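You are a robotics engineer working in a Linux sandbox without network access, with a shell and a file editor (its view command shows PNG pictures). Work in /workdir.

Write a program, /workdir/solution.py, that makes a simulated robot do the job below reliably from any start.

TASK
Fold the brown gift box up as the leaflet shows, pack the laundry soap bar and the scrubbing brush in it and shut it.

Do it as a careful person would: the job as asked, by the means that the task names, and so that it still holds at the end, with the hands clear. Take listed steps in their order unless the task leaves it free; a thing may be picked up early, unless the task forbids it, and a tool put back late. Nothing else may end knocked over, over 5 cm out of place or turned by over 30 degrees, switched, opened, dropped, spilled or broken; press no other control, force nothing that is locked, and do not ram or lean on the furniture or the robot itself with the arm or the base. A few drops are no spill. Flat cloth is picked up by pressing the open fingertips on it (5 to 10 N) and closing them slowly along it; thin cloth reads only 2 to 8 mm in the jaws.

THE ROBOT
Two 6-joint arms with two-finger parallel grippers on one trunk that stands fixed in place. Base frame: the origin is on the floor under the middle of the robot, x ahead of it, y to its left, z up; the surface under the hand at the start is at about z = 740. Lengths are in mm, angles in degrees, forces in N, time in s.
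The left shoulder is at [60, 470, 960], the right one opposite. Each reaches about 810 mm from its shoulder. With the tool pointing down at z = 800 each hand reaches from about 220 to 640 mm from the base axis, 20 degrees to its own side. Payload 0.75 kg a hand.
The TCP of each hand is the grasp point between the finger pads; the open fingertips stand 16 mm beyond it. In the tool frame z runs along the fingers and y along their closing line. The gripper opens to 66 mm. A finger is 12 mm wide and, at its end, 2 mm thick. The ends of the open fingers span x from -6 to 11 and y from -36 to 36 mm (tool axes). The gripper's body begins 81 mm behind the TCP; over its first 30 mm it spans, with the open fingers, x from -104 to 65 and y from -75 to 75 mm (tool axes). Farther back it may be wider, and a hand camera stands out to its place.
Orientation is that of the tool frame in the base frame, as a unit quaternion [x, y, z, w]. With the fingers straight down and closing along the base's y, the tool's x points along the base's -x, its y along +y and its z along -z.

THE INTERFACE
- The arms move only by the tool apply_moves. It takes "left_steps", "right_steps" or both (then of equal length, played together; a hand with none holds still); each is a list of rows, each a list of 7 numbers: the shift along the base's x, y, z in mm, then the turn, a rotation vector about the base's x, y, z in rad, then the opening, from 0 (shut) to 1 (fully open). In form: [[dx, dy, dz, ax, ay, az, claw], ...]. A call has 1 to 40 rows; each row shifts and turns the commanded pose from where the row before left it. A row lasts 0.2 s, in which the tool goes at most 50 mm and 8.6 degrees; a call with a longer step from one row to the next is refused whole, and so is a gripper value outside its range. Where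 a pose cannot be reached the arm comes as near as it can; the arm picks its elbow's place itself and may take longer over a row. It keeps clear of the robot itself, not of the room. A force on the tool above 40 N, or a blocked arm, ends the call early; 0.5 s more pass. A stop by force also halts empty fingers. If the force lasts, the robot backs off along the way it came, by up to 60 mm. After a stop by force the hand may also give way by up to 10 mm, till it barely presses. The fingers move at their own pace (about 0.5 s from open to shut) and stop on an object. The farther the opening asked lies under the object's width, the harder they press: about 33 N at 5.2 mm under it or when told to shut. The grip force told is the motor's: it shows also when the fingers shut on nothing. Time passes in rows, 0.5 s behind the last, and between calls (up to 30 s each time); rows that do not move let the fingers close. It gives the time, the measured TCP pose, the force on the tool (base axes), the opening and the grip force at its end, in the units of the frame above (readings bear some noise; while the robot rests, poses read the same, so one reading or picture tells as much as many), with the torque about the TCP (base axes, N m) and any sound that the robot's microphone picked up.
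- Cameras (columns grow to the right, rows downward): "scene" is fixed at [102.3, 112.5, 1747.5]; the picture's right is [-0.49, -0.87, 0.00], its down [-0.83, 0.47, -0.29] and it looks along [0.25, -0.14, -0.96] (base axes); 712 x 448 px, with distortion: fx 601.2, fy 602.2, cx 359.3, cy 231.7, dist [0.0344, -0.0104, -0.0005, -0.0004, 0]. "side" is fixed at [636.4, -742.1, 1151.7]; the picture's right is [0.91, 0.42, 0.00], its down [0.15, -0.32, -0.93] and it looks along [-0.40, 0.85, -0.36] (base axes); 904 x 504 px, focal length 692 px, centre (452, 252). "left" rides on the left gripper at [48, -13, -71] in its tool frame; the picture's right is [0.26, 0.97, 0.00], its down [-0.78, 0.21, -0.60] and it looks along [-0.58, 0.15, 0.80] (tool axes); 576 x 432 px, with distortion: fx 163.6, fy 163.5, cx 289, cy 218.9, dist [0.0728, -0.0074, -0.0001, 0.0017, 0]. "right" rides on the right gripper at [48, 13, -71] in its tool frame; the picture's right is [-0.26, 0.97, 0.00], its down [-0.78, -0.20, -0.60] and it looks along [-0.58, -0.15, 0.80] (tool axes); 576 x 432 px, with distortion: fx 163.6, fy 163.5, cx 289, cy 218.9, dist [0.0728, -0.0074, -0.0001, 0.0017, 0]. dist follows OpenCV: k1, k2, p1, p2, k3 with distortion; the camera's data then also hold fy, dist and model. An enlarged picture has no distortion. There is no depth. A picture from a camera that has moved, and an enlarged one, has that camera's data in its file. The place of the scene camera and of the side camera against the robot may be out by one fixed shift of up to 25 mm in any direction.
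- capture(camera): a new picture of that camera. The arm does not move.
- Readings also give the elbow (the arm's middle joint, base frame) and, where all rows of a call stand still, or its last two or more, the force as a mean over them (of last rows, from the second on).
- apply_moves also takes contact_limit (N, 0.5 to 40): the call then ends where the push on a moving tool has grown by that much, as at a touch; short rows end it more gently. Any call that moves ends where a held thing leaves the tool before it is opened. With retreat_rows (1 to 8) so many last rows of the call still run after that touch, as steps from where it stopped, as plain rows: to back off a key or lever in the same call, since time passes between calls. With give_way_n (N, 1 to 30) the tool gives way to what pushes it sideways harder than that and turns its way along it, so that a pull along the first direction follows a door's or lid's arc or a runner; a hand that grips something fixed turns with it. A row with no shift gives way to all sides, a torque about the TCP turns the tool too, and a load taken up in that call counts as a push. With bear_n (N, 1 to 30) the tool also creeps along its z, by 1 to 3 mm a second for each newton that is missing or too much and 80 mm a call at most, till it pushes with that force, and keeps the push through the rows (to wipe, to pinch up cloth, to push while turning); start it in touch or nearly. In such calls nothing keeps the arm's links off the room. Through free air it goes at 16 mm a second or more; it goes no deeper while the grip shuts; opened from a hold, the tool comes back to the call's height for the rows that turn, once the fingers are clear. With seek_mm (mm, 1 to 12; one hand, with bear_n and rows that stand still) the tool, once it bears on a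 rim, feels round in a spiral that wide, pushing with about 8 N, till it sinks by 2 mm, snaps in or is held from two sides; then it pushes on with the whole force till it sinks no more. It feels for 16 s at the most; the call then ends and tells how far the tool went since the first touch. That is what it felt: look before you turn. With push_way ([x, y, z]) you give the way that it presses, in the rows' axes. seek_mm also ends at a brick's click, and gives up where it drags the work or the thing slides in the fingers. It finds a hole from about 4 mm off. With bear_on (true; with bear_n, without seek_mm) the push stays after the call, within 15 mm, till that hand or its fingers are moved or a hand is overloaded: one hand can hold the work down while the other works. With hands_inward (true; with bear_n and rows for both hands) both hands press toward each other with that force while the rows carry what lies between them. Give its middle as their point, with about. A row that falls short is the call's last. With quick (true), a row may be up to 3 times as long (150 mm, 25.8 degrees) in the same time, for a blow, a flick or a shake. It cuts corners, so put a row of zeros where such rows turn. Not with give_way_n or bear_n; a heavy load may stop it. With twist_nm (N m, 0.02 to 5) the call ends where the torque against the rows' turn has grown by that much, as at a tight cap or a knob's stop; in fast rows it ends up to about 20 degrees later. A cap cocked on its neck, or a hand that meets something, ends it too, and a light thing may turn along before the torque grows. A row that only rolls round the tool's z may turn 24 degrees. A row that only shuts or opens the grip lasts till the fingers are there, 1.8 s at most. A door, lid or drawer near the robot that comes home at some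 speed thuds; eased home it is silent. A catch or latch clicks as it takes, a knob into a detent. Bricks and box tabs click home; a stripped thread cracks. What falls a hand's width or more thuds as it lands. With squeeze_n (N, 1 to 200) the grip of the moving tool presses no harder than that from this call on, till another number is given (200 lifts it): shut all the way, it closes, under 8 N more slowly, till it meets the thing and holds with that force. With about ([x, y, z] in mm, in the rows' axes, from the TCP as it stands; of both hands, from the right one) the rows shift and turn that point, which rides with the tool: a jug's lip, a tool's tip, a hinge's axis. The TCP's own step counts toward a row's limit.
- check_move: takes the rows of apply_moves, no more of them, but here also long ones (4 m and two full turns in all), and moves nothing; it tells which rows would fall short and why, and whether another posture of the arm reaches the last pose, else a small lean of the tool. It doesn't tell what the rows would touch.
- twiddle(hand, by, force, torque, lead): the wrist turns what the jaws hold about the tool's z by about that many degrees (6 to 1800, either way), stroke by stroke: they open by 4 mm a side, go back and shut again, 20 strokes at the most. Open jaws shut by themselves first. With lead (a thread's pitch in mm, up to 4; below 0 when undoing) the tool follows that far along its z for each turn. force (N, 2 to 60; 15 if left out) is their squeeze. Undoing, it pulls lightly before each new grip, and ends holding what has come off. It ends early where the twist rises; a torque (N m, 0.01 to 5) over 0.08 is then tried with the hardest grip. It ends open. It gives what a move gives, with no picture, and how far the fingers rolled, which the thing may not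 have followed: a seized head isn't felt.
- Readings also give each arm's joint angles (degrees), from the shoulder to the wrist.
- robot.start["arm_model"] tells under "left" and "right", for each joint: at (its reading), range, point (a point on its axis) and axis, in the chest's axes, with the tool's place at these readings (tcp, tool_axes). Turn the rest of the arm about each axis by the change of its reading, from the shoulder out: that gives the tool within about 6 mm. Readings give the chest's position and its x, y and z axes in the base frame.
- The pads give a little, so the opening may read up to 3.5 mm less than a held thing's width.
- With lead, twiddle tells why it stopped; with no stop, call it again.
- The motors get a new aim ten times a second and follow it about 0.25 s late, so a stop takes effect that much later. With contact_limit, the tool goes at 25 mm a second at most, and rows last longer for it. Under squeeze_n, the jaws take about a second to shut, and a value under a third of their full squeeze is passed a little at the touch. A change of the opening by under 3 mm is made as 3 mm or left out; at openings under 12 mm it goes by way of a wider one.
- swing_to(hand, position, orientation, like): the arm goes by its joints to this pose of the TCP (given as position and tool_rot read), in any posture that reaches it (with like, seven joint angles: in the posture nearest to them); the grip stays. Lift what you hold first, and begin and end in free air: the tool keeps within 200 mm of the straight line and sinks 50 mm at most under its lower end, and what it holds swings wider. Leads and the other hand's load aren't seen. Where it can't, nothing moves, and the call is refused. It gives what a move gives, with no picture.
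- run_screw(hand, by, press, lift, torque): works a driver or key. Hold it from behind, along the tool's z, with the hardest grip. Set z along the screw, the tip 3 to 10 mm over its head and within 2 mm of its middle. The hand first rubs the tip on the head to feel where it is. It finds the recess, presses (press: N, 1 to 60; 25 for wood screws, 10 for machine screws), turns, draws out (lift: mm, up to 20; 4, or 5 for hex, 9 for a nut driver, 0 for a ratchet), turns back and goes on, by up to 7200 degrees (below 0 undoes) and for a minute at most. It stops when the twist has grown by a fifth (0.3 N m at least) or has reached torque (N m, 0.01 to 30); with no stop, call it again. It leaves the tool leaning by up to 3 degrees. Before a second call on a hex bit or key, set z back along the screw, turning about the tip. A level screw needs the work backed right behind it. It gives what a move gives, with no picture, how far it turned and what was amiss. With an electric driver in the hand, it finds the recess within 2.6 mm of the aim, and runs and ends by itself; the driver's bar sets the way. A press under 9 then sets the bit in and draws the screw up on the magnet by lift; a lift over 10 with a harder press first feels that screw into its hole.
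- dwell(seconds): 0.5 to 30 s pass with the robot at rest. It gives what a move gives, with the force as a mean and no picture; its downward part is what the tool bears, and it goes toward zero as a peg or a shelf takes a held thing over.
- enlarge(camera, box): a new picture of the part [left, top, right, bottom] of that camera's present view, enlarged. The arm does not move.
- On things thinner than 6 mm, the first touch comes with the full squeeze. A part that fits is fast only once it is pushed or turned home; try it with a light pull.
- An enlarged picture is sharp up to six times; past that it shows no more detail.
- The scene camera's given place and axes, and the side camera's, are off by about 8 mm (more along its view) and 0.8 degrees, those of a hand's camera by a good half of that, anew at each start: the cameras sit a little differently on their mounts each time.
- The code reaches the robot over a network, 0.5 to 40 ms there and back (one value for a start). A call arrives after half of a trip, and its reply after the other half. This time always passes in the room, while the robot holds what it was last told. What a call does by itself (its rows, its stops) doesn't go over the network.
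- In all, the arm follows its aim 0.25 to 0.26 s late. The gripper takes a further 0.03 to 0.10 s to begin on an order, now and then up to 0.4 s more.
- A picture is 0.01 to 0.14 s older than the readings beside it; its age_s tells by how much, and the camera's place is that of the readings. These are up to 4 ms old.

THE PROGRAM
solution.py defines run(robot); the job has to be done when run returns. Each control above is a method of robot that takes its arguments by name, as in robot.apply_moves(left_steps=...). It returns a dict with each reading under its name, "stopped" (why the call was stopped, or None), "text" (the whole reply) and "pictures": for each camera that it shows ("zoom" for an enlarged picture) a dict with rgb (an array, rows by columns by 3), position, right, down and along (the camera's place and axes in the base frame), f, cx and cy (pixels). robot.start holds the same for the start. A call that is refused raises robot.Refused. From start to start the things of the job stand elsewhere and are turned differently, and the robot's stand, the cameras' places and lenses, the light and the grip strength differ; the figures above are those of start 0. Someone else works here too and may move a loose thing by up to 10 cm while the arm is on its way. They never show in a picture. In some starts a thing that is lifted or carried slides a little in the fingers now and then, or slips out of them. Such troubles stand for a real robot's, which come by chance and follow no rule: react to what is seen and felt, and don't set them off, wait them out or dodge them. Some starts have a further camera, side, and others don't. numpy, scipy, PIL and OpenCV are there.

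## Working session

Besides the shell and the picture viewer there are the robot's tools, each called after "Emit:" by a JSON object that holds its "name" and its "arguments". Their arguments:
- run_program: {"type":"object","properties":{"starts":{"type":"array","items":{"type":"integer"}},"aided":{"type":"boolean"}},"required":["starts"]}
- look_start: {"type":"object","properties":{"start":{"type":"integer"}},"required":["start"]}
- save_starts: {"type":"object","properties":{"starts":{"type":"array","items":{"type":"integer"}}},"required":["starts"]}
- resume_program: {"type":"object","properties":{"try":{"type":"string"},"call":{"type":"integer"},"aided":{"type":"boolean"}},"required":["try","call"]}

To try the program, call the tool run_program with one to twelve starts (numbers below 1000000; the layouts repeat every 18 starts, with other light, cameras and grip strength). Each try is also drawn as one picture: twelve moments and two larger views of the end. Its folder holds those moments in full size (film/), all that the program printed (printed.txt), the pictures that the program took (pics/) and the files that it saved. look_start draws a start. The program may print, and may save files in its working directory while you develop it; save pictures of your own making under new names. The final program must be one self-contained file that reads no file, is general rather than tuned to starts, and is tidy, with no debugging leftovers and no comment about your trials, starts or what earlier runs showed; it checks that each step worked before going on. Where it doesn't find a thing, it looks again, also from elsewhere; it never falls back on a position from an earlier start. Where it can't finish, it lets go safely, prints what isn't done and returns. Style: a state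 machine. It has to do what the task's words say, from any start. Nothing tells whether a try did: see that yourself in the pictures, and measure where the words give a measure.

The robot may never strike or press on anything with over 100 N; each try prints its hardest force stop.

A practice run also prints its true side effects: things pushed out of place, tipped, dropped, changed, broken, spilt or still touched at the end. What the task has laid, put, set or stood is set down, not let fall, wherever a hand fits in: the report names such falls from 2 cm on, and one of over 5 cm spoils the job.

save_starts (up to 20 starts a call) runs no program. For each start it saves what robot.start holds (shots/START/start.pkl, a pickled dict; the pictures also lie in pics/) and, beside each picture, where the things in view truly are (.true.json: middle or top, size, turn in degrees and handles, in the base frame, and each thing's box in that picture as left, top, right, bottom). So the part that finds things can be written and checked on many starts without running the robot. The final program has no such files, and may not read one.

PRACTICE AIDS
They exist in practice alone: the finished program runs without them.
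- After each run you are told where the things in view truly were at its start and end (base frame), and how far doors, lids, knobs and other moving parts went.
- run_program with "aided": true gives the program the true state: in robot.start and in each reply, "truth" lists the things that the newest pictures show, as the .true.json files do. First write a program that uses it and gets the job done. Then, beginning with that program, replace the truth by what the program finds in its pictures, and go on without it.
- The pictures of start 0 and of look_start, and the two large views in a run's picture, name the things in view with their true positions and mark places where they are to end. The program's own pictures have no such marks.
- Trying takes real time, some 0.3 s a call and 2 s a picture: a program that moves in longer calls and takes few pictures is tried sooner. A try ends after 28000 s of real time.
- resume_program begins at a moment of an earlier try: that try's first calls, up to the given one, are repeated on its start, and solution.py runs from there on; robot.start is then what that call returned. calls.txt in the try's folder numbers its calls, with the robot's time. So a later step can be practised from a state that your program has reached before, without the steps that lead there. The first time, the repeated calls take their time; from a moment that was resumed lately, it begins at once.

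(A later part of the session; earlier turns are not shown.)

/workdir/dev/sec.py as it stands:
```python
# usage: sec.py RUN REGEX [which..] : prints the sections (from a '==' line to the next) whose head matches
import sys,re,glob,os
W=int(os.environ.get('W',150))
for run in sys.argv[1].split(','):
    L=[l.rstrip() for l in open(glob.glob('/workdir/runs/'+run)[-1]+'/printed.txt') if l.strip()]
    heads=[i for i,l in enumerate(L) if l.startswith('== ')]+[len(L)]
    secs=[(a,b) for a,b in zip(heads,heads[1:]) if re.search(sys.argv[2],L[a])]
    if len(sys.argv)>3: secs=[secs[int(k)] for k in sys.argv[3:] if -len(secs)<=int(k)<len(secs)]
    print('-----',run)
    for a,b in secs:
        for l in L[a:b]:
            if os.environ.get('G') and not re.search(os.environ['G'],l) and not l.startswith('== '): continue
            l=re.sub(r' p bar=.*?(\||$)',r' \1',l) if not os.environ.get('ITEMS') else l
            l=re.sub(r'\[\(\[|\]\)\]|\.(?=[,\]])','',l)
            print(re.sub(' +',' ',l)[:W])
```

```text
truly, at the start (base frame, mm): brown gift box middle [440.0, 101.0, 741.0], turned -1.0 degrees; laundry soap bar middle [421.0, -251.0, 754.0], turned -123.0 degrees; brown gift box inside top [440.0, 103.0, 743.0], turned -1.0 degrees; scrubbing brush middle [598.0, -252.0, 755.0], turned 65.0 degrees; brown gift box inner wall middle [437.0, -67.0, 741.0], turned to -0.0 degrees (shut 90.0, open 0.0); brown gift box left side middle [320.0, 104.0, 741.0], turned to 0.0 degrees (shut 90.0, open 0.0); brown gift box left front ear middle [318.0, 1.0, 741.0], turned to -0.0 degrees (shut 90.0, open 0.0); brown gift box wall top middle [437.0, -36.0, 741.0], turned to -0.0 degrees (shut 90.0, open 0.0); brown gift box left back ear middle [322.0, 207.0, 741.0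], turned to 0.0 degrees (shut 90.0, open 0.0); brown gift box front wall middle [438.0, -4.0, 741.0], turned to -0.0 degrees (shut 90.0, open 0.0); brown gift box back wall middle [442.0, 207.0, 741.0], turned to -0.0 degrees (shut 90.0, open 0.0); brown gift box right front ear middle [558.0, -4.0, 741.0], turned to -0.0 degrees (shut 90.0, open 0.0); brown gift box right side middle [560.0, 99.0, 741.0], turned to -0.0 degrees (shut 90.0, open 0.0); brown gift box left lid wing middle [336.0, 312.0, 741.0], turned to 0.0 degrees (shut 90.0, open 0.0); brown gift box lid middle [445.0, 307.0, 741.0], turned to 0.0 degrees (shut 90.0, open 0.0); brown gift box right back ear middle [562.0, 201.0, 741.0], turned to 0.0 degrees (shut 90.0, open 0.0)
truly, at the end (base frame, mm): brown gift box middle [390.0, 4.0, 741.0], turned -40.0 degrees; laundry soap bar middle [421.0, -14.0, 757.0], turned -130.0 degrees; brown gift box inside top [392.0, 6.0, 743.0], turned -40.0 degrees; scrubbing brush middle [373.0, 31.0, 758.0], turned 50.0 degrees; brown gift box wall top middle [343.0, -52.0, 798.0], turned to 93.5 degrees (shut 90.0, open 0.0); brown gift box left lid wing middle [328.0, 63.0, 773.0], turned to 94.1 degrees (shut 90.0, open 0.0); brown gift box left side middle [320.0, 63.0, 770.0], turned to 90.1 degrees (shut 90.0, open 0.0); brown gift box front wall middle [341.0, -55.0, 770.0], turned to 89.5 degrees (shut 90.0, open 0.0); brown gift box left back ear middle [390.0, 101.0, 770.0], turned to 89.5 degrees (shut 90.0, open 0.0); brown gift box inner wall middle [346.0, -49.0, 770.0], turned to 85.8 degrees (shut 90.0, open 0.0); brown gift box right front ear middle [391.0, -92.0, 770.0], turned to 89.6 degrees (shut 90.0, open 0.0); brown gift box lid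 flap middle [349.0, -46.0, 768.0], turned to 85.1 degrees (shut 90.0, open 0.0); brown gift box left front ear middle [296.0, -12.0, 770.0], turned to 89.6 degrees (shut 90.0, open 0.0); brown gift box lid middle [395.0, 10.0, 795.0], turned to 94.7 degrees (shut 90.0, open 0.0); brown gift box back wall middle [440.0, 64.0, 770.0], turned to 87.9 degrees (shut 90.0, open 0.0); brown gift box right lid wing middle [460.0, -47.0, 773.0], turned to 92.0 degrees (shut 90.0, open 0.0)
truly, parts that move: brown gift box inner wall turns from 90 (shut) to 0 (open) degrees: -0 at the start, -0.1 to 109 on the way, 85.8 at the end; brown gift box left side turns from 90 (shut) to 0 (open) degrees: 0 at the start, 0 to 161.3 on the way, 90.1 at the end; brown gift box left front ear turns from 90 (shut) to 0 (open) degrees: -0 at the start, -77.3 to 172 on the way, 89.6 at the end; brown gift box wall top turns from 90 (shut) to 0 (open) degrees: -0 at the start, -0.5 to 97.2 on the way, 93.5 at the end; brown gift box left back ear turns from 90 (shut) to 0 (open) degrees: 0 at the start, -78.3 to 172 on the way, 89.5 at the end; brown gift box front wall turns from 90 (shut) to 0 (open) degrees: -0 at the start, -0.1 to 90.6 on the way, 89.5 at the end; brown gift box back wall turns from 90 (shut) to 0 (open) degrees: -0 at the start, -1.4 to 90.5 on the way, 87.9 at the end; brown gift box right front ear turns from 90 (shut) to 0 (open) degrees: -0 at the start, -69.8 to 172 on the way, 89.6 at the end

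start 49: the program ran to its end; ended at 1178 s after 917 calls; force stops 0; side effects: gift soap on the floor; gift brush on the floor; picture: runs/073_start49/film.png
truly, at the start (base frame, mm): brown gift box middle [284.0, 198.0, 741.0], turned -167.0 degrees; laundry soap bar middle [520.0, -171.0, 754.0], turned -135.0 degrees; brown gift box inside top [284.0, 196.0, 743.0], turned -167.0 degrees; scrubbing brush middle [571.0, 114.0, 755.0], turned 113.0 degrees; brown gift box left side middle [401.0, 225.0, 741.0], turned to -0.0 degrees (shut 90.0, open 0.0); brown gift box left front ear middle [377.0, 325.0, 741.0], turned to -0.0 degrees (shut 90.0, open 0.0); brown gift box front wall middle [260.0, 300.0, 741.0], turned to -0.0 degrees (shut 90.0, open 0.0); brown gift box wall top middle [253.0, 332.0, 741.0], turned to -0.0 degrees (shut 90.0, open 0.0); brown gift box left back ear middle [424.0, 125.0, 741.0], turned to 0.0 degrees (shut 90.0, open 0.0); brown gift box back wall middle [307.0, 95.0, 741.0], turned to -0.0 degrees (shut 90.0, open 0.0); brown gift box inner wall middle [246.0, 362.0, 741.0], turned to -0.0 degrees (shut 90.0, open 0.0); brown gift box right side middle [166.0, 171.0, 741.0], turned to -0.0 degrees (shut 90.0, open 0.0); brown gift box right front ear middle [143.0, 271.0, 741.0], turned to -0.0 degrees (shut 90.0, open 0.0); leaflet middle [594.0, 404.0, 873.0], turned -49.0 degrees; brown gift box right back ear middle [190.0, 71.0, 741.0], turned to 0.0 degrees (shut 90.0, open 0.0); brown gift box left lid wing middle [436.0, 19.0, 741.0], turned to 0.0 degrees (shut 90.0, open 0.0)
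truly, at the end (base frame, mm): brown gift box middle [355.0, -98.0, 82.0], turned -52.0 degrees; laundry soap bar middle [300.0, -200.0, 14.0], turned 26.0 degrees; brown gift box inside top [353.0, -100.0, 81.0], turned -52.0 degrees; scrubbing brush middle [335.0, -117.0, 31.0], turned -118.0 degrees
truly, parts that move: brown gift box left side turns from 90 (shut) to 0 (open) degrees: -0 at the start, -0 to 150.9 on the way, 91.3 at the end; brown gift box left front ear turns from 90 (shut) to 0 (open) degrees: -0 at the start, -34.6 to 172 on the way, 89.6 at the end; brown gift box front wall turns from 90 (shut) to 0 (open) degrees: -0 at the start, -2.3 to 90.5 on the way, 89.5 at the end; brown gift box wall top turns from 90 (shut) to 0 (open) degrees: -0 at the start, -0 to 98.1 on the way, 93 at the end; brown gift box left back ear turns from 90 (shut) to 0 (open) degrees: 0 at the start, -34.9 to 172 on the way, 88.2 at the end; brown gift box back wall turns from 90 (shut) to 0 (open) degrees: -0 at the start, -1.5 to 90.5 on the way, 33.3 at the end; brown gift box inner wall turns from 90 (shut) to 0 (open) degrees: -0 at the start, -0 to 109.9 on the way, 87.4 at the end; brown gift box right side turns from 90 (shut) to 0 (open) degrees: -0 at the start, -0 to 160.9 on the way, 90 at the end

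start 50: the program ran to its end; ended at 1138 s after 852 calls; force stops 0; side effects: none; picture: runs/073_start50/film.png
truly, at the start (base frame, mm): brown gift box middle [313.0, 175.0, 741.0], turned 18.0 degrees; laundry soap bar middle [611.0, -104.0, 754.0], turned 79.0 degrees; brown gift box inside top [313.0, 177.0, 743.0], turned 18.0 degrees; scrubbing brush middle [538.0, 77.0, 755.0], turned 39.0 degrees; brown gift box right back ear middle [396.0, 310.0, 741.0], turned to 0.0 degrees (shut 90.0, open 0.0); brown gift box inner wall middle [365.0, 15.0, 741.0], turned to -0.0 degrees (shut 90.0, open 0.0); brown gift box right side middle [428.0, 212.0, 741.0], turned to -0.0 degrees (shut 90.0, open 0.0); brown gift box wall top middle [356.0, 45.0, 741.0], turned to -0.0 degrees (shut 90.0, open 0.0); brown gift box front wall middle [346.0, 75.0, 741.0], turned to -0.0 degrees (shut 90.0, open 0.0); brown gift box left front ear middle [231.0, 41.0, 741.0], turned to -0.0 degrees (shut 90.0, open 0.0); brown gift box back wall middle [281.0, 275.0, 741.0], turned to -0.0 degrees (shut 90.0, open 0.0); brown gift box right lid wing middle [352.0, 407.0, 741.0], turned to 0.0 degrees (shut 90.0, open 0.0); brown gift box right front ear middle [459.0, 115.0, 741.0], turned to -0.0 degrees (shut 90.0, open 0.0); leaflet middle [460.0, 537.0, 873.0], turned -45.0 degrees; brown gift box lid middle [250.0, 371.0, 741.0], turned to 0.0 degrees (shut 90.0, open 0.0); brown gift box left side middle [199.0, 138.0, 741.0], turned to 0.0 degrees (shut 90.0, open 0.0)
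truly, at the end (base frame, mm): brown gift box middle [367.0, 30.0, 741.0], turned -170.0 degrees; laundry soap bar middle [333.0, 20.0, 757.0], turned -82.0 degrees; brown gift box inside top [368.0, 28.0, 743.0], turned -170.0 degrees; scrubbing brush middle [407.0, 27.0, 758.0], turned 100.0 degrees; brown gift box right back ear middle [319.0, -53.0, 770.0], turned to 89.5 degrees (shut 90.0, open 0.0); brown gift box wall top middle [355.0, 102.0, 798.0], turned to 93.7 degrees (shut 90.0, open 0.0); brown gift box right front ear middle [294.0, 91.0, 770.0], turned to 89.6 degrees (shut 90.0, open 0.0); brown gift box right lid wing middle [283.0, 11.0, 773.0], turned to 92.5 degrees (shut 90.0, open 0.0); brown gift box front wall middle [354.0, 105.0, 770.0], turned to 89.5 degrees (shut 90.0, open 0.0); brown gift box back wall middle [381.0, -47.0, 770.0], turned to 87.9 degrees (shut 90.0, open 0.0); brown gift box right side middle [277.0, 14.0, 770.0], turned to 89.9 degrees (shut 90.0, open 0.0); brown gift box inner wall middle [356.0, 98.0, 770.0], turned to 85.6 degrees (shut 90.0, open 0.0); brown gift box lid flap middle [356.0, 94.0, 768.0], turned to 85.1 degrees (shut 90.0, open 0.0); brown gift box lid middle [369.0, 23.0, 795.0], turned to 94.7 degrees (shut 90.0, open 0.0); brown gift box left front ear middle [416.0, 113.0, 770.0], turned to 89.6 degrees (shut 90.0, open 0.0); brown gift box left back ear middle [441.0, -32.0, 770.0], turned to 89.5 degrees (shut 90.0, open 0.0)
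truly, parts that move: brown gift box right back ear turns from 90 (shut) to 0 (open) degrees: 0 at the start, -30.1 to 172 on the way, 89.5 at the end; brown gift box inner wall turns from 90 (shut) to 0 (open) degrees: -0 at the start, -0 to 109.2 on the way, 85.6 at the end; brown gift box right side turns from 90 (shut) to 0 (open) degrees: -0 at the start, -0 to 149.8 on the way, 89.9 at the end; brown gift box wall top turns from 90 (shut) to 0 (open) degrees: -0 at the start, -0 to 98.1 on the way, 93.7 at the end; brown gift box front wall turns from 90 (shut) to 0 (open) degrees: -0 at the start, -0.1 to 90.5 on the way, 89.5 at the end; brown gift box left front ear turns from 90 (shut) to 0 (open) degrees: -0 at the start, -77.3 to 172 on the way, 89.6 at the end; brown gift box back wall turns from 90 (shut) to 0 (open) degrees: -0 at the start, -2.1 to 90.4 on the way, 87.9 at the end; brown gift box right lid wing turns from 90 (shut) to 0 (open) degrees: 0 at the start, 0 to 172 on the way, 92.5 at the end

start 53: the program ran to its end; ended at 1103 s after 821 calls; force stops 0; side effects: none; picture: runs/073_start53/film.png
truly, at the start (base frame, mm): brown gift box middle [349.0, 199.0, 741.0], turned 74.0 degrees; laundry soap bar middle [448.0, -23.0, 754.0], turned -142.0 degrees; brown gift box inside top [348.0, 199.0, 743.0], turned 74.0 degrees; scrubbing brush middle [604.0, -97.0, 755.0], turned -167.0 degrees; brown gift box right side middle [383.0, 314.0, 741.0], turned to -0.0 degrees (shut 90.0, open 0.0); brown gift box right front ear middle [481.0, 285.0, 741.0], turned to -0.0 degrees (shut 90.0, open 0.0); brown gift box right back ear middle [284.0, 342.0, 741.0], turned to 0.0 degrees (shut 90.0, open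 0.0); brown gift box left front ear middle [415.0, 55.0, 741.0], turned to -0.0 degrees (shut 90.0, open 0.0); brown gift box left side middle [316.0, 83.0, 741.0], turned to 0.0 degrees (shut 90.0, open 0.0); leaflet middle [496.0, 563.0, 873.0], turned -43.0 degrees; brown gift box front wall middle [451.0, 169.0, 741.0], turned to -0.0 degrees (shut 90.0, open 0.0); brown gift box back wall middle [248.0, 228.0, 741.0], turned to -0.0 degrees (shut 90.0, open 0.0); brown gift box wall top middle [481.0, 161.0, 741.0], turned to -0.0 degrees (shut 90.0, open 0.0); brown gift box inner wall middle [511.0, 152.0, 741.0], turned to -0.0 degrees (shut 90.0, open 0.0); brown gift box right lid wing middle [179.0, 361.0, 741.0], turned to 0.0 degrees (shut 90.0, open 0.0); brown gift box left back ear middle [218.0, 112.0, 741.0], turned to 0.0 degrees (shut 90.0, open 0.0)
truly, at the end (base frame, mm): brown gift box middle [409.0, -3.0, 741.0], turned -42.0 degrees; laundry soap bar middle [440.0, -21.0, 757.0], turned -130.0 degrees; brown gift box inside top [410.0, -1.0, 743.0], turned -42.0 degrees; scrubbing brush middle [385.0, 19.0, 758.0], turned -132.0 degrees; brown gift box left lid wing middle [348.0, 57.0, 773.0], turned to 94.1 degrees (shut 90.0, open 0.0); brown gift box left side middle [341.0, 58.0, 770.0], turned to 90.3 degrees (shut 90.0, open 0.0); brown gift box wall top middle [360.0, -58.0, 798.0], turned to 93.8 degrees (shut 90.0, open 0.0); brown gift box left back ear middle [411.0, 93.0, 770.0], turned to 89.5 degrees (shut 90.0, open 0.0); brown gift box front wall middle [358.0, -60.0, 770.0], turned to 89.5 degrees (shut 90.0, open 0.0); brown gift box inner wall middle [363.0, -55.0, 770.0], turned to 85.5 degrees (shut 90.0, open 0.0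); brown gift box right front ear middle [407.0, -99.0, 770.0], turned to 89.6 degrees (shut 90.0, open 0.0); brown gift box lid flap middle [366.0, -52.0, 768.0], turned to 85.1 degrees (shut 90.0, open 0.0); brown gift box lid middle [414.0, 3.0, 795.0], turned to 94.7 degrees (shut 90.0, open 0.0); brown gift box left front ear middle [314.0, -17.0, 770.0], turned to 89.6 degrees (shut 90.0, open 0.0); brown gift box back wall middle [461.0, 55.0, 770.0], turned to 87.9 degrees (shut 90.0, open 0.0); brown gift box right lid wing middle [476.0, -56.0, 773.0], turned to 94.1 degrees (shut 90.0, open 0.0)
truly, parts that move: brown gift box right side turns from 90 (shut) to 0 (open) degrees: -0 at the start, -0 to 161.5 on the way, 90.3 at the end; brown gift box right front ear turns from 90 (shut) to 0 (open) degrees: -0 at the start, -78.8 to 172 on the way, 89.6 at the end; brown gift box right back ear turns from 90 (shut) to 0 (open) degrees: 0 at the start, -78.7 to 172 on the way, 94.5 at the end; brown gift box left front ear turns from 90 (shut) to 0 (open) degrees: -0 at the start, -76.8 to 172 on the way, 89.6 at the end; brown gift box left side turns from 90 (shut) to 0 (open) degrees: 0 at the start, 0 to 161.2 on the way, 90.3 at the end; brown gift box front wall turns from 90 (shut) to 0 (open) degrees: -0 at the start, -0.1 to 90.5 on the way, 89.5 at the end; brown gift box back wall turns from 90 (shut) to 0 (open) degrees: -0 at the start, -1.3 to 90.5 on the way, 87.9 at the end; brown gift box wall top turns from 90 (shut) to 0 (open) degrees: -0 at the start, -0 to 98.2 on the way, 93.8 at the end
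```

```bash
cd /workdir; cp -r src src_bak_073; for s in 54 38 39 40 41 43 44 47 48 49 50 53; do echo "--- $s"; grep -E 'TROUBLE|Not done|NOTE.*(reach|thud|left the|slid)' runs/073_start$s/printed.txt | sed 's/(the readings.*t=/t=/; s/the force on the tool passed its limit//' | cut -c1-150; done
```

```text
--- 54
   TROUBLE stopped in row 2 (left hand):  at 47 N t=670 #509 (374,24,-27) llw=11
--- 38
   TROUBLE the brush is not between the fingers t=13 #11 (441,229,59) 
   TROUBLE the other hand cannot get at the ridge t=653 #498 (440,40,171) wt=70
   TROUBLE the other hand cannot get at the ridge t=689 #528 (439,43,172) wt=70 iw=109
   TROUBLE the inner wall did not come upright t=727 #561 (501,111,178) fw=52 wt=42 iw=65 bw=0.0 l=-0.0 ls=88
   TROUBLE the inner wall did not come upright t=803 #611 (511,-112,3) fw=52 wt=40 iw=65 bw=-0.0 l=-0.0
   TROUBLE stopped in row 1 (left hand):  at 40 N t=91 iw=88 bw=-0.0
Not done: roll the front wall over the ears and lock its tabs; fold the lid's wings and flap; raise the back wall; pack the soap bar and the brush; sh
--- 39
   TROUBLE the soap bar is not between the fingers t=987 #701 (395,6,-38)  p bar=600,-262,754,157,0
--- 40
   TROUBLE the brush is not between the fingers t=926 #672 (414,3,-29) 
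   TROUBLE the brush is no longer there t=938 #681 (414,3,-29) 
   TROUBLE the brush is no longer there t=950 #690 (414,3,-29) 
   TROUBLE the brush is no longer there t=962 #698 (414,3,-29) 
   TROUBLE the brush is no longer there t=974 #706 (414,3,-29) 
Not done: pack the soap bar and the brush; shut the lid; see that the lid stays shut. Last trouble: the brush is no longer there
--- 41
   TROUBLE stopped in row 1 (right hand):  at 46 N t=0.1 iw=5.8
   TROUBLE the finger found nothing to press on t=573 #433 (368,18,-27) 
--- 43
   TROUBLE stopped in row 2 (right hand):  at 40 N t=982 #726 (545,-124,50) rlw=63
--- 44
--- 47
   TROUBLE the soap bar is not between the fingers t=966 #706 (363,-9,-151)  p bar=390,-378,754,15,0
--- 48
--- 49
   TROUBLE a finger has landed on the soap bar t=12 #9 (284,198,-167)  p bar=576,-199,754,-139,0
   TROUBLE the soap bar has been moved t=21 #18 (284,198,-167) 
   NOTE heard: thud, thud, thud
   TROUBLE the box is not to be seen t=1168 #901 (355,-98,-52^159) 
   TROUBLE the box is not to be seen t=1171 #905 (355,-98,-52^159) 
   TROUBLE the box is not to be seen t=1173 #909 (355,-98,-52^159) 
   TROUBLE the box is not to be seen t=1175 #913 (355,-98,-52^159) 
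   TROUBLE the box is not to be seen t=1177 #917 (355,-98,-52^159) 
Not done: shut the lid; see that the lid stays shut. Last trouble: the box is not to be seen
--- 50
--- 53
```

```bash
cd /workdir; grep -m2 'edge' runs/073_start49/printed.txt | cut -c1-160; grep '^==\|^####' runs/073_start49/printed.txt | sed 's/ fw=.*//' | cut -c1-110 | tail -12
```

```text
   edge 164,140,40 -1196,-284 leaflet 528,356,40
   edge 124,124,45 -692,-336 leaflet 524,356,41 soap bar 516,-160,45 brush 568,120,105
== Nick right lid wing left cost 3.6 z -1,-4,-9 tip 112,236,3
== Fold right lid wing left cost 1.8 z -4,-3,-8 tip 141,237,11 anchor -25,185,3 2,1,-10
== Fold right lid wing left cost 2.3 z -5,-3,-8 tip 139,238,13 anchor -25,185,3 3,0,-10
#### BACK t=1026 #797 (582,-114,47)
== Move to 367,30,351 cpu 119
== Carry box right cost 2.1 z 4,0,-9 tip -38,-73,37
== RaiseBack back wall left cost 2.0 z 1,-5,-9 tip -83,190,34 anchor 55,-12,3 0,4,-9
#### PACK t=1078 #828 (373,28,-12)
== Pack soap bar right cost 0.6 z 1,4,-9 tip 33,5,16
== Pack brush left cost 1.3 z -1,-5,-9 tip -33,5,16
#### SHUT t=1127 #864 (374,27,-13)
== ShutLid lid left cost 2.2 z -0,-7,-7 tip -36,300,57 anchor -36,-71,61 -1,7,-7
```

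```bash
cd /workdir; ls; wc -l src/*.py
```

```text
__pycache__
dev
pics
runs
shots
solution.py
src
src_bak_053
src_bak_056
src_bak_057
src_bak_066
src_bak_067
src_bak_068
src_bak_069
src_bak_070e2
src_bak_071
src_bak_073
start0
   269 src/m1_model.py
   244 src/m2_rig.py
   231 src/m3_plan.py
   487 src/m4_vision.py
   752 src/m5_skills.py
   354 src/m6_slide.py
   335 src/m7_job.py
   100 src/m8_states.py
  2772 total
```

```bash
cd /workdir; python3 dev/sec.py 073_start49 ShutLid | cut -c1-220 | head -120
```

```text
----- 073_start49
== ShutLid lid left cost 2.2 z -0,-7,-7 tip -36,300,57 anchor -36,-71,61 -1,7,-7
 glance err 2,4,1 lfe-5 rfe-6
 glance err 4,5,0 iw+4 lfe-6 rfe-6
 over tip -36,-1,139 F 5,-5,-2 A -32,-70,61 F -2,-1,-15 t=1143 #875 (374,27,-13) fw=90 bw=90 l=45 lbe=90
 down tip -33,-9,108 F -1,-1,-4 A -40,-128,103 F -0,-0,6 t=1147 #877 (349,-46,-12^18) fw=90
 glance err 19,92,-0 iw+4 l+19 lfe-5 rfe-6
 poised 155 tip -21,-18,105 F -0,-3,-5 A -41,-109,92 F 3,7,-3 t=1149 #880 (348,-34,-16) bw=85 l=38
 lag -2,-1,0 / -1,-4,2 tip -21,-13,109 F -4,-1,-0 A -39,-93,80 F 4,8,-2 t=1150 #881 (349,-35,-16) bw=86 l=29 lf=83
 lag -1,0,-1 / -3,-1,3 tip -18,-15,107 F 4,-8,-3 A -40,-84,75 F 2,8,-2 t=1151 #882 (347,-41,-17) bw=88 l=22 lf=101
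 lag -3,-5,-8 / -4,-4,2 tip -18,-12,109 F -7,-4,1 A -39,-69,78 F 3,11,-7 t=1152 #883 (346,-43,-17) bw=89 l=15 lf=110
 lag -4,-7,-12 / -6,-6,2 tip -16,-10,108 F 2,-13,-4 A -38,-57,80 F 2,12,-12 t=1153 #884 (346,-43,-17) bw=90 l=8.6 lf=116
 lag -4,-6,-12 / -9,-8,3 tip -14,-10,103 F 3,-16,-3 A -38,-58,80 F 0,6,-18 t=1154 #885 (345,-43,-17)
 lag -4,-6,-12 / -10,-8,3 tip -13,-10,98 F 2,-16,-4 A -38,-58,80 F -1,5,-17 t=1155 #886 (344,-44,-18) l=7.9 lf=116
 lag -4,-7,-12 / -11,-10,4 tip -12,-10,93 F 4,-16,-4 A -39,-57,81 F 0,7,-15 t=1155 #887 (343,-45,-18) lf=117
 lag -2,-8,-12 / 8,4,4 tip -28,-29,87 F 3,-8,-1 A -40,-59,80 F -2,-2,-6 t=1156 #888 (326,-70,-24) l=-2.1 lf=128
 let go tip -42,-44,89 F 4,-4,-2 A -43,-124,105 F -3,-5,6 t=1158 #889 (319,-111,-27^54) iw=87 bw=33 l=2.1 lf=58 lbe=88 rbe=88 rlw=94
 NOTE heard: thud, thud, thud
 lag 2,-4,7 tip -24,-20,67 F -0,1,-3 A -44,-126,104 F -1,-4,3 t=1160 #890 (355,-98,-52^159)
 lag 1,-1,3 tip -23,-22,60 F -1,1,-3 A -44,-126,104 F -2,-4,3 t=1160 #891 (355,-98,-52^159)
 down tip -23,-20,52 F -0,1,-1 A -44,-126,104 F -2,-4,2 t=1161 #892 (355,-98,-52^159)
 down tip -27,-16,45 F -1,-0,-1 A -44,-126,104 F -1,-4,3 t=1162 #893 (355,-98,-52^159)
 down tip -30,-14,38 F -1,-0,-2 A -44,-126,104 F -2,-5,3 t=1162 #894 (355,-98,-52^159)
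 down tip -34,-10,31 F -1,1,-3 A -44,-126,104 F -1,-4,4 t=1163 #895 (355,-98,-52^159)
 down tip -38,-8,24 F -1,1,-2 A -44,-126,104 F -2,-4,2 t=1164 #896 (355,-98,-52^159)
 done t=1168 #901 (355,-98,-52^159) fw=90? wt=93? iw=87? bw=33? l=2.1? lf=58? ls=91? lfe=90? lbe=88? llw=92? rs=90? rfe=90? rbe=88? rlw=94? | err 13,1
 TROUBLE the box is not to be seen t=1168 #901 (355,-98,-52^159)
 done t=1171 #905 (355,-98,-52^159) fw=90? wt=93? iw=87? bw=33? l=2.1? lf=58? ls=91? lfe=90? lbe=88? llw=92? rs=90? rfe=90? rbe=88? rlw=94? | err 13,1
 TROUBLE the box is not to be seen t=1171 #905 (355,-98,-52^159)
 done t=1173 #909 (355,-98,-52^159) fw=90? wt=93? iw=87? bw=33? l=2.1? lf=58? ls=91? lfe=90? lbe=88? llw=92? rs=90? rfe=90? rbe=88? rlw=94? | err 13,1
 TROUBLE the box is not to be seen t=1173 #909 (355,-98,-52^159)
 done t=1175 #913 (355,-98,-52^159) fw=90? wt=93? iw=87? bw=33? l=2.1? lf=58? ls=91? lfe=90? lbe=88? llw=92? rs=90? rfe=90? rbe=88? rlw=94? | err 13,1
 TROUBLE the box is not to be seen t=1175 #913 (355,-98,-52^159)
 done t=1177 #917 (355,-98,-52^159) fw=90? wt=93? iw=87? bw=33? l=2.1? lf=58? ls=91? lfe=90? lbe=88? llw=92? rs=90? rfe=90? rbe=88? rlw=94? | err 13,1
 TROUBLE the box is not to be seen t=1177 #917 (355,-98,-52^159)
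Not done: shut the lid; see that the lid stays shut. Last trouble: the box is not to be seen
END t=1177 #917 (355,-98,-52^159) fw=90? wt=93? iw=87? bw=33? l=2.1? lf=58? ls=91? lfe=90? lbe=88? llw=92? rs=90? rfe=90? rbe=88? rlw=94? 
```

```bash
cd /workdir; ls runs/073_start49/ runs/073_start49/film; grep -n "^class \|^def " src/m5_skills.py; sed -n '/^class ShutLid/,$p' src/m5_skills.py
```

```text
runs/073_start49/:
calls.txt
film
film.png
log.pkl
marks.pkl
pics
printed.txt
shots.pkl
solution.py

runs/073_start49/film:
00_0s.png
01_43s.png
02_78s.png
03_136s.png
04_204s.png
05_328s.png
06_479s.png
07_702s.png
08_827s.png
09_1019s.png
10_1171s.png
11_1178s.png
10:class Hinge:
35:def hinge_of(name):
39:def edge_of(name, angles):
45:def grid(xs, ys):
49:class Step:
89:class Grip:
98:class Nick(Step):
183:class Fold(Step):
247:class StandSide(Fold):
256:class RaiseFront(Fold):
272:def ear_frame(name, angle, side_angle):
276:class TuckEar(Step):
354:def ridge_ways(offsets):
364:def rock(job, hand):
371:class SeatTabs(Step):
388:class RollOver(Step):
506:class RaiseBack(Step):
566:def slant(rot, toward):
572:def corner_at(point, rot, toward):
579:class ShutLid(Step):
748:def lying(spots, angles):
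class ShutLid(Step):
    """One hand pushes the lid over and bears on it. The other holds the box at first, and then turns the flap in.

    Only the flap's spring against the inner wall keeps the lid shut, so it is bent no further than it has to be.
    """
    name = "lid"
    touched = ["lid", "lid flap"]
    result = {"back wall": 90.0, "lid": 90.0, "lid flap": 90.0}
    CREASE = np.array([0.0, 76.5, 58.7])
    POISED, ENTERED = 153.0, 163.5  # directions of the lid
    # The y and z of the tucking fingertips, their push along y and z, and the push on the lid along y and z.
    STROKE = [(-90, 82, 1.5, -0.5, -1, -2), (-80, 75, 3, -1, -3, -3), (-70, 72, 4, 0, -4, -4), (-61, 70, 5, 0, -5, -5)]

    def __init__(self, angles):
        self.angles, self.hinge, ways = angles, hinge_of("back wall"), []
        self.creased = angles["lid"] > 15
        self.unpinned = np.clip(92 + angles["lid"], 133, 143)
        self.start = min(angles["back wall"] + angles["lid"], self.unpinned - 5)
        self.upright = np.clip(92 + angles["lid"] if self.creased else 100 + 1.6 * max(0, angles["lid"]), self.start + 5, self.unpinned)
        turns = np.linspace(self.start, self.POISED, 5)[1:]
        overhang = max(edge_of(name, angles)[1] for name in self.touched)
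        for offset, (lean, rot) in itertools.product((-36, -18, 0, 18, 36), tool_turns((15, 26, 34, 42), 30, 30)):
            on_flap = max(0, 95 - self.start - angles["lid flap"] - slant(rot, -Y)) * (not self.creased)
            if slant(rot, -Y) > max(33 - self.start, -10) and on_flap < 20:
                grip = Grip(0, offset, rot, slant(rot, -Y))
                outside = self.on_lid(grip, self.start)
                outside = outside.shifted(Y * (24 + max(0, overhang - outside.tip()[1])))
                keys = [outside.shifted(Z * 60), outside, *(self.on_lid(grip, a) for a in turns)]
                cost = (lean / 55) ** 2 + abs(offset) / 90 + max(0, 42 - self.start - grip.lean) / 15 + on_flap / 12
                ways.append(Way(cost, keys, grip))
        self.work = Choice(ways, [(1, angles), *enumerate(map(self.stage, turns), 2)], self.touched)
        holds, least = [], 1 + 1.3 * (self.unpinned - 133)
        for x, (lean, rot) in itertools.product((-36, -18, 0, 18, 36), tool_turns((26, 32, 38, 44), 20, 30)):
            if least < slant(rot, Y) < least + 15:
                erect = turn(X, -slant(rot, Y)) @ rot
                waiting, tucking = (corner_at(np.array([x, y, z]), erect, Y) for y, z in ((-122, 105), self.STROKE[-1][:2]))
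                holds.append(Way((lean / 55) ** 2, [waiting, corner_at(RIDGE + (x, -2, 0), rot, -Z), tucking], RIDGE + X * x))
        self.anchors = Choice(holds, [(0, self.stage(self.POISED)), (1, self.stage(self.unpinned))], FRONT)

    def stage(self, direction):
        """The creases when the lid points this way. The back wall comes upright before the lid bends much further."""
        back = np.interp(direction, (self.start, self.upright), (self.angles["back wall"], 90))
        return {**self.angles, "back wall": back, "lid": direction - back}

    def on_lid(self, grip, direction):
        """At first the lid's edge rests on the flank of the fingers; then their tips bear on its face.

        A lid that is creased already is pushed low down at first, so that its wings do not come down behind the box.
        Once the box stands free the tips slip toward the crease, or else they would drag it along.
        """
        slope = max(90 - grip.lean, direction)
        edge = panel_frames(self.stage(direction))["lid"]((grip.offset, PANELS["lid flap"].at + BOARD / 2, 0))
        if self.creased:
            depth = np.interp(direction, (self.upright - 1, self.upright + 3, self.POISED), (115, 38, 50))
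        else:
            depth = np.interp(direction, (self.unpinned - 3, self.POISED), (24, 50))
        return corner_at(edge - self.hinge.radial(slope) * depth, grip.rot, self.hinge.radial(slope + 90))

    def before_flap(self, hold, y, z):
        """The pose in which the tucking fingertips, with their flank upright, reach in to this y and z."""
        return hold.keys[2].shifted(np.array([0, y, z]) - (0, *self.STROKE[-1][:2]))

    def anchor_cost(self, way, spots):
        return ((spots[:, 0] - way.style.offset) / 24) ** 2

    def direction(self, job, plan):
        """Where the lid points, as the fingers on it tell."""
        _, y, z = job.world.box.inverse()(job.rig.pose(plan.hand).tip()) - self.CREASE
        return np.degrees(np.arctan2(z, y)) % 360 + 2

    def bearing(self, job, direction):
        """The pose that takes the lid on from where it was poised to this direction."""
        poised, pose = self.poised
        box = job.world.box
        tip = self.CREASE + turn(self.hinge.axis, direction - poised) @ (box.inverse()(pose.tip()) - self.CREASE)
        return tip_at(box(tip - self.hinge.radial(direction) * 0.3 * max(0, direction - poised)), pose.rot)

    def swing_over(self, job, plan):
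        rig, hand, other, grip = job.rig, plan.hand, OTHER[plan.hand], plan.way.style
        rig.go(other, plan.anchor.keys[1].shifted(Z * 40).seen_from(job.world.box))
        rig.press_on(other, plan.anchor.keys[1].seen_from(job.world.box), -18 * Z)
        box = job.glance(hand, slid=3.0)
        rig.go(hand, plan.way.keys[1].seen_from(box), step=25)
        rig.settle(hand, within=3, tries=1)
        directions = np.union1d(np.linspace(self.start, self.unpinned + 3, 14), (self.upright - 1, self.upright + 3))
        rig.go(hand, *(self.on_lid(grip, a).seen_from(box) for a in directions), step=20)
        job.note("over")
        if rig.effort(hand) @ box.rot @ (0, -1, -1) > 12.5:
            self.jammed(job, plan)
        here = rig.pose(other).opened(0)
        rig.go(other, here, here.shifted(Z * 8), here.shifted(box.rot @ (0, -40, 30)), plan.anchor.keys[0].seen_from(box), step=14)
        rig.go(hand, *(self.on_lid(grip, a).seen_from(box) for a in np.linspace(self.unpinned + 3, self.POISED, 3)[1:]), step=8)
        job.note("down")

    def jammed(self, job, plan):
        """Lets the lid come up again. A wing that leans outward has come down on the side."""
        job.rig.go(plan.hand, *(self.on_lid(plan.way.style, a).seen_from(job.world.box) for a in (130, 120, 110, 100)), step=12)
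        job.expect({f"{wing} splayed": 1 for wing in WINGS})
        raise Trouble("the wings do not go in")

    def poise(self, job, plan):
        rig, other = job.rig, OTHER[plan.hand]
        if self.direction(job, plan) < self.POISED - 12:
            self.jammed(job, plan)
        rig.settle(other, within=2, tries=1)
        job.expect({"back wall": 90.0}, doubt=1.5)
        job.expect({"lid": self.direction(job, plan) - 90}, doubt=3.0)
        box = job.glance(other, slid=6.0)
        self.poised = self.direction(job, plan), rig.pose(plan.hand)
        rig.go(other, self.before_flap(plan.anchor, -106, 94).seen_from(box), step=14)
        rig.settle(other, within=2, tries=1)
        job.note(f"poised {self.poised[0]:.0f}")

    def stops(self, job, plan):
        """The flap is turned in under the poised lid. Then the lid comes down, and a flap that sticks is turned further."""
        box, other = job.world.box, OTHER[plan.hand]

        def stop(direction, y, z, *push):
            return {other: (self.before_flap(plan.anchor, y, z).seen_from(box), box.rot @ (0, *push[:2])),
                    plan.hand: (self.bearing(job, direction), box.rot @ (0, *push[2:]))}

        yield from (stop(self.POISED, *row) for row in self.STROKE)
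        y, z, *push = self.STROKE[-1]
        for _ in range(3):
            if self.reach(job, plan) < y - 2.5:
                yield stop(self.POISED, y, z, *push)
        further = 0.0
        for _ in range(8):
            if (before := self.direction(job, plan)) > self.ENTERED:
                return
            goal = max(before, self.POISED - 2) + 3.5
            yield stop(goal, np.interp(goal, (161, 167), (y + further, y - 6)), z, *push)
            further = min(5.0, further + 2.5 * (self.direction(job, plan) < before + 1))

    def reach(self, job, plan):
        """The y to which the tucking fingertips have come."""
        pose = job.rig.pose(OTHER[plan.hand]).seen_from(job.world.box.inverse())
        return (pose.tip() + SHUT_CORNERS @ pose.rot.T)[:, 1].max()

    def tuck_flap(self, job, plan):
        rig, other = job.rig, OTHER[plan.hand]
        for _ in range(3):
            self.poise(job, plan)
            rig.follow(self.stops(job, plan), most=5, step=8, note=job.note)
            entered = self.direction(job, plan) > self.ENTERED - 1.5 and self.reach(job, plan) > -73
            if not entered:
                rig.go(plan.hand, self.bearing(job, self.POISED - 3), step=8)
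            box = job.world.box
            rig.go(other, rig.pose(other).opened(0).shifted(box.rot @ (0, -14, 4)), plan.anchor.keys[0].seen_from(box), step=12)
            job.note("let go")
            if entered:
                return
        raise Trouble("the flap did not go in")

    def press_home(self, job, plan):
        rig, hand = job.rig, plan.hand
        rig.follow(({hand: (self.bearing(job, a), -4 * Z)} for a in (173, 180)), most=3, step=8, note=job.note)
        for _ in range(5):
            if rig.effort(hand)[2] < -14:
                break
            rig.push(hand, -Z * 5)
            job.note("down")
        rig.lift_off(hand, HOVER - 20)

    def perform(self, job, plan):
        for phase in (self.swing_over, self.tuck_flap, self.press_home):
            phase(job, plan)


def lying(spots, angles):
    """Those spots that lie well within a panel that is flat on the table."""
    frames = panel_frames(angles)
    flat = [PANELS[name].outline for name, frame in frames.items() if frame.rot[2, 2] > cosd(4)]
    return [spot for spot in spots if any(cuboid_distance(spot[:2], o.min(0), o.max(0)) < -8 for o in flat)]
```

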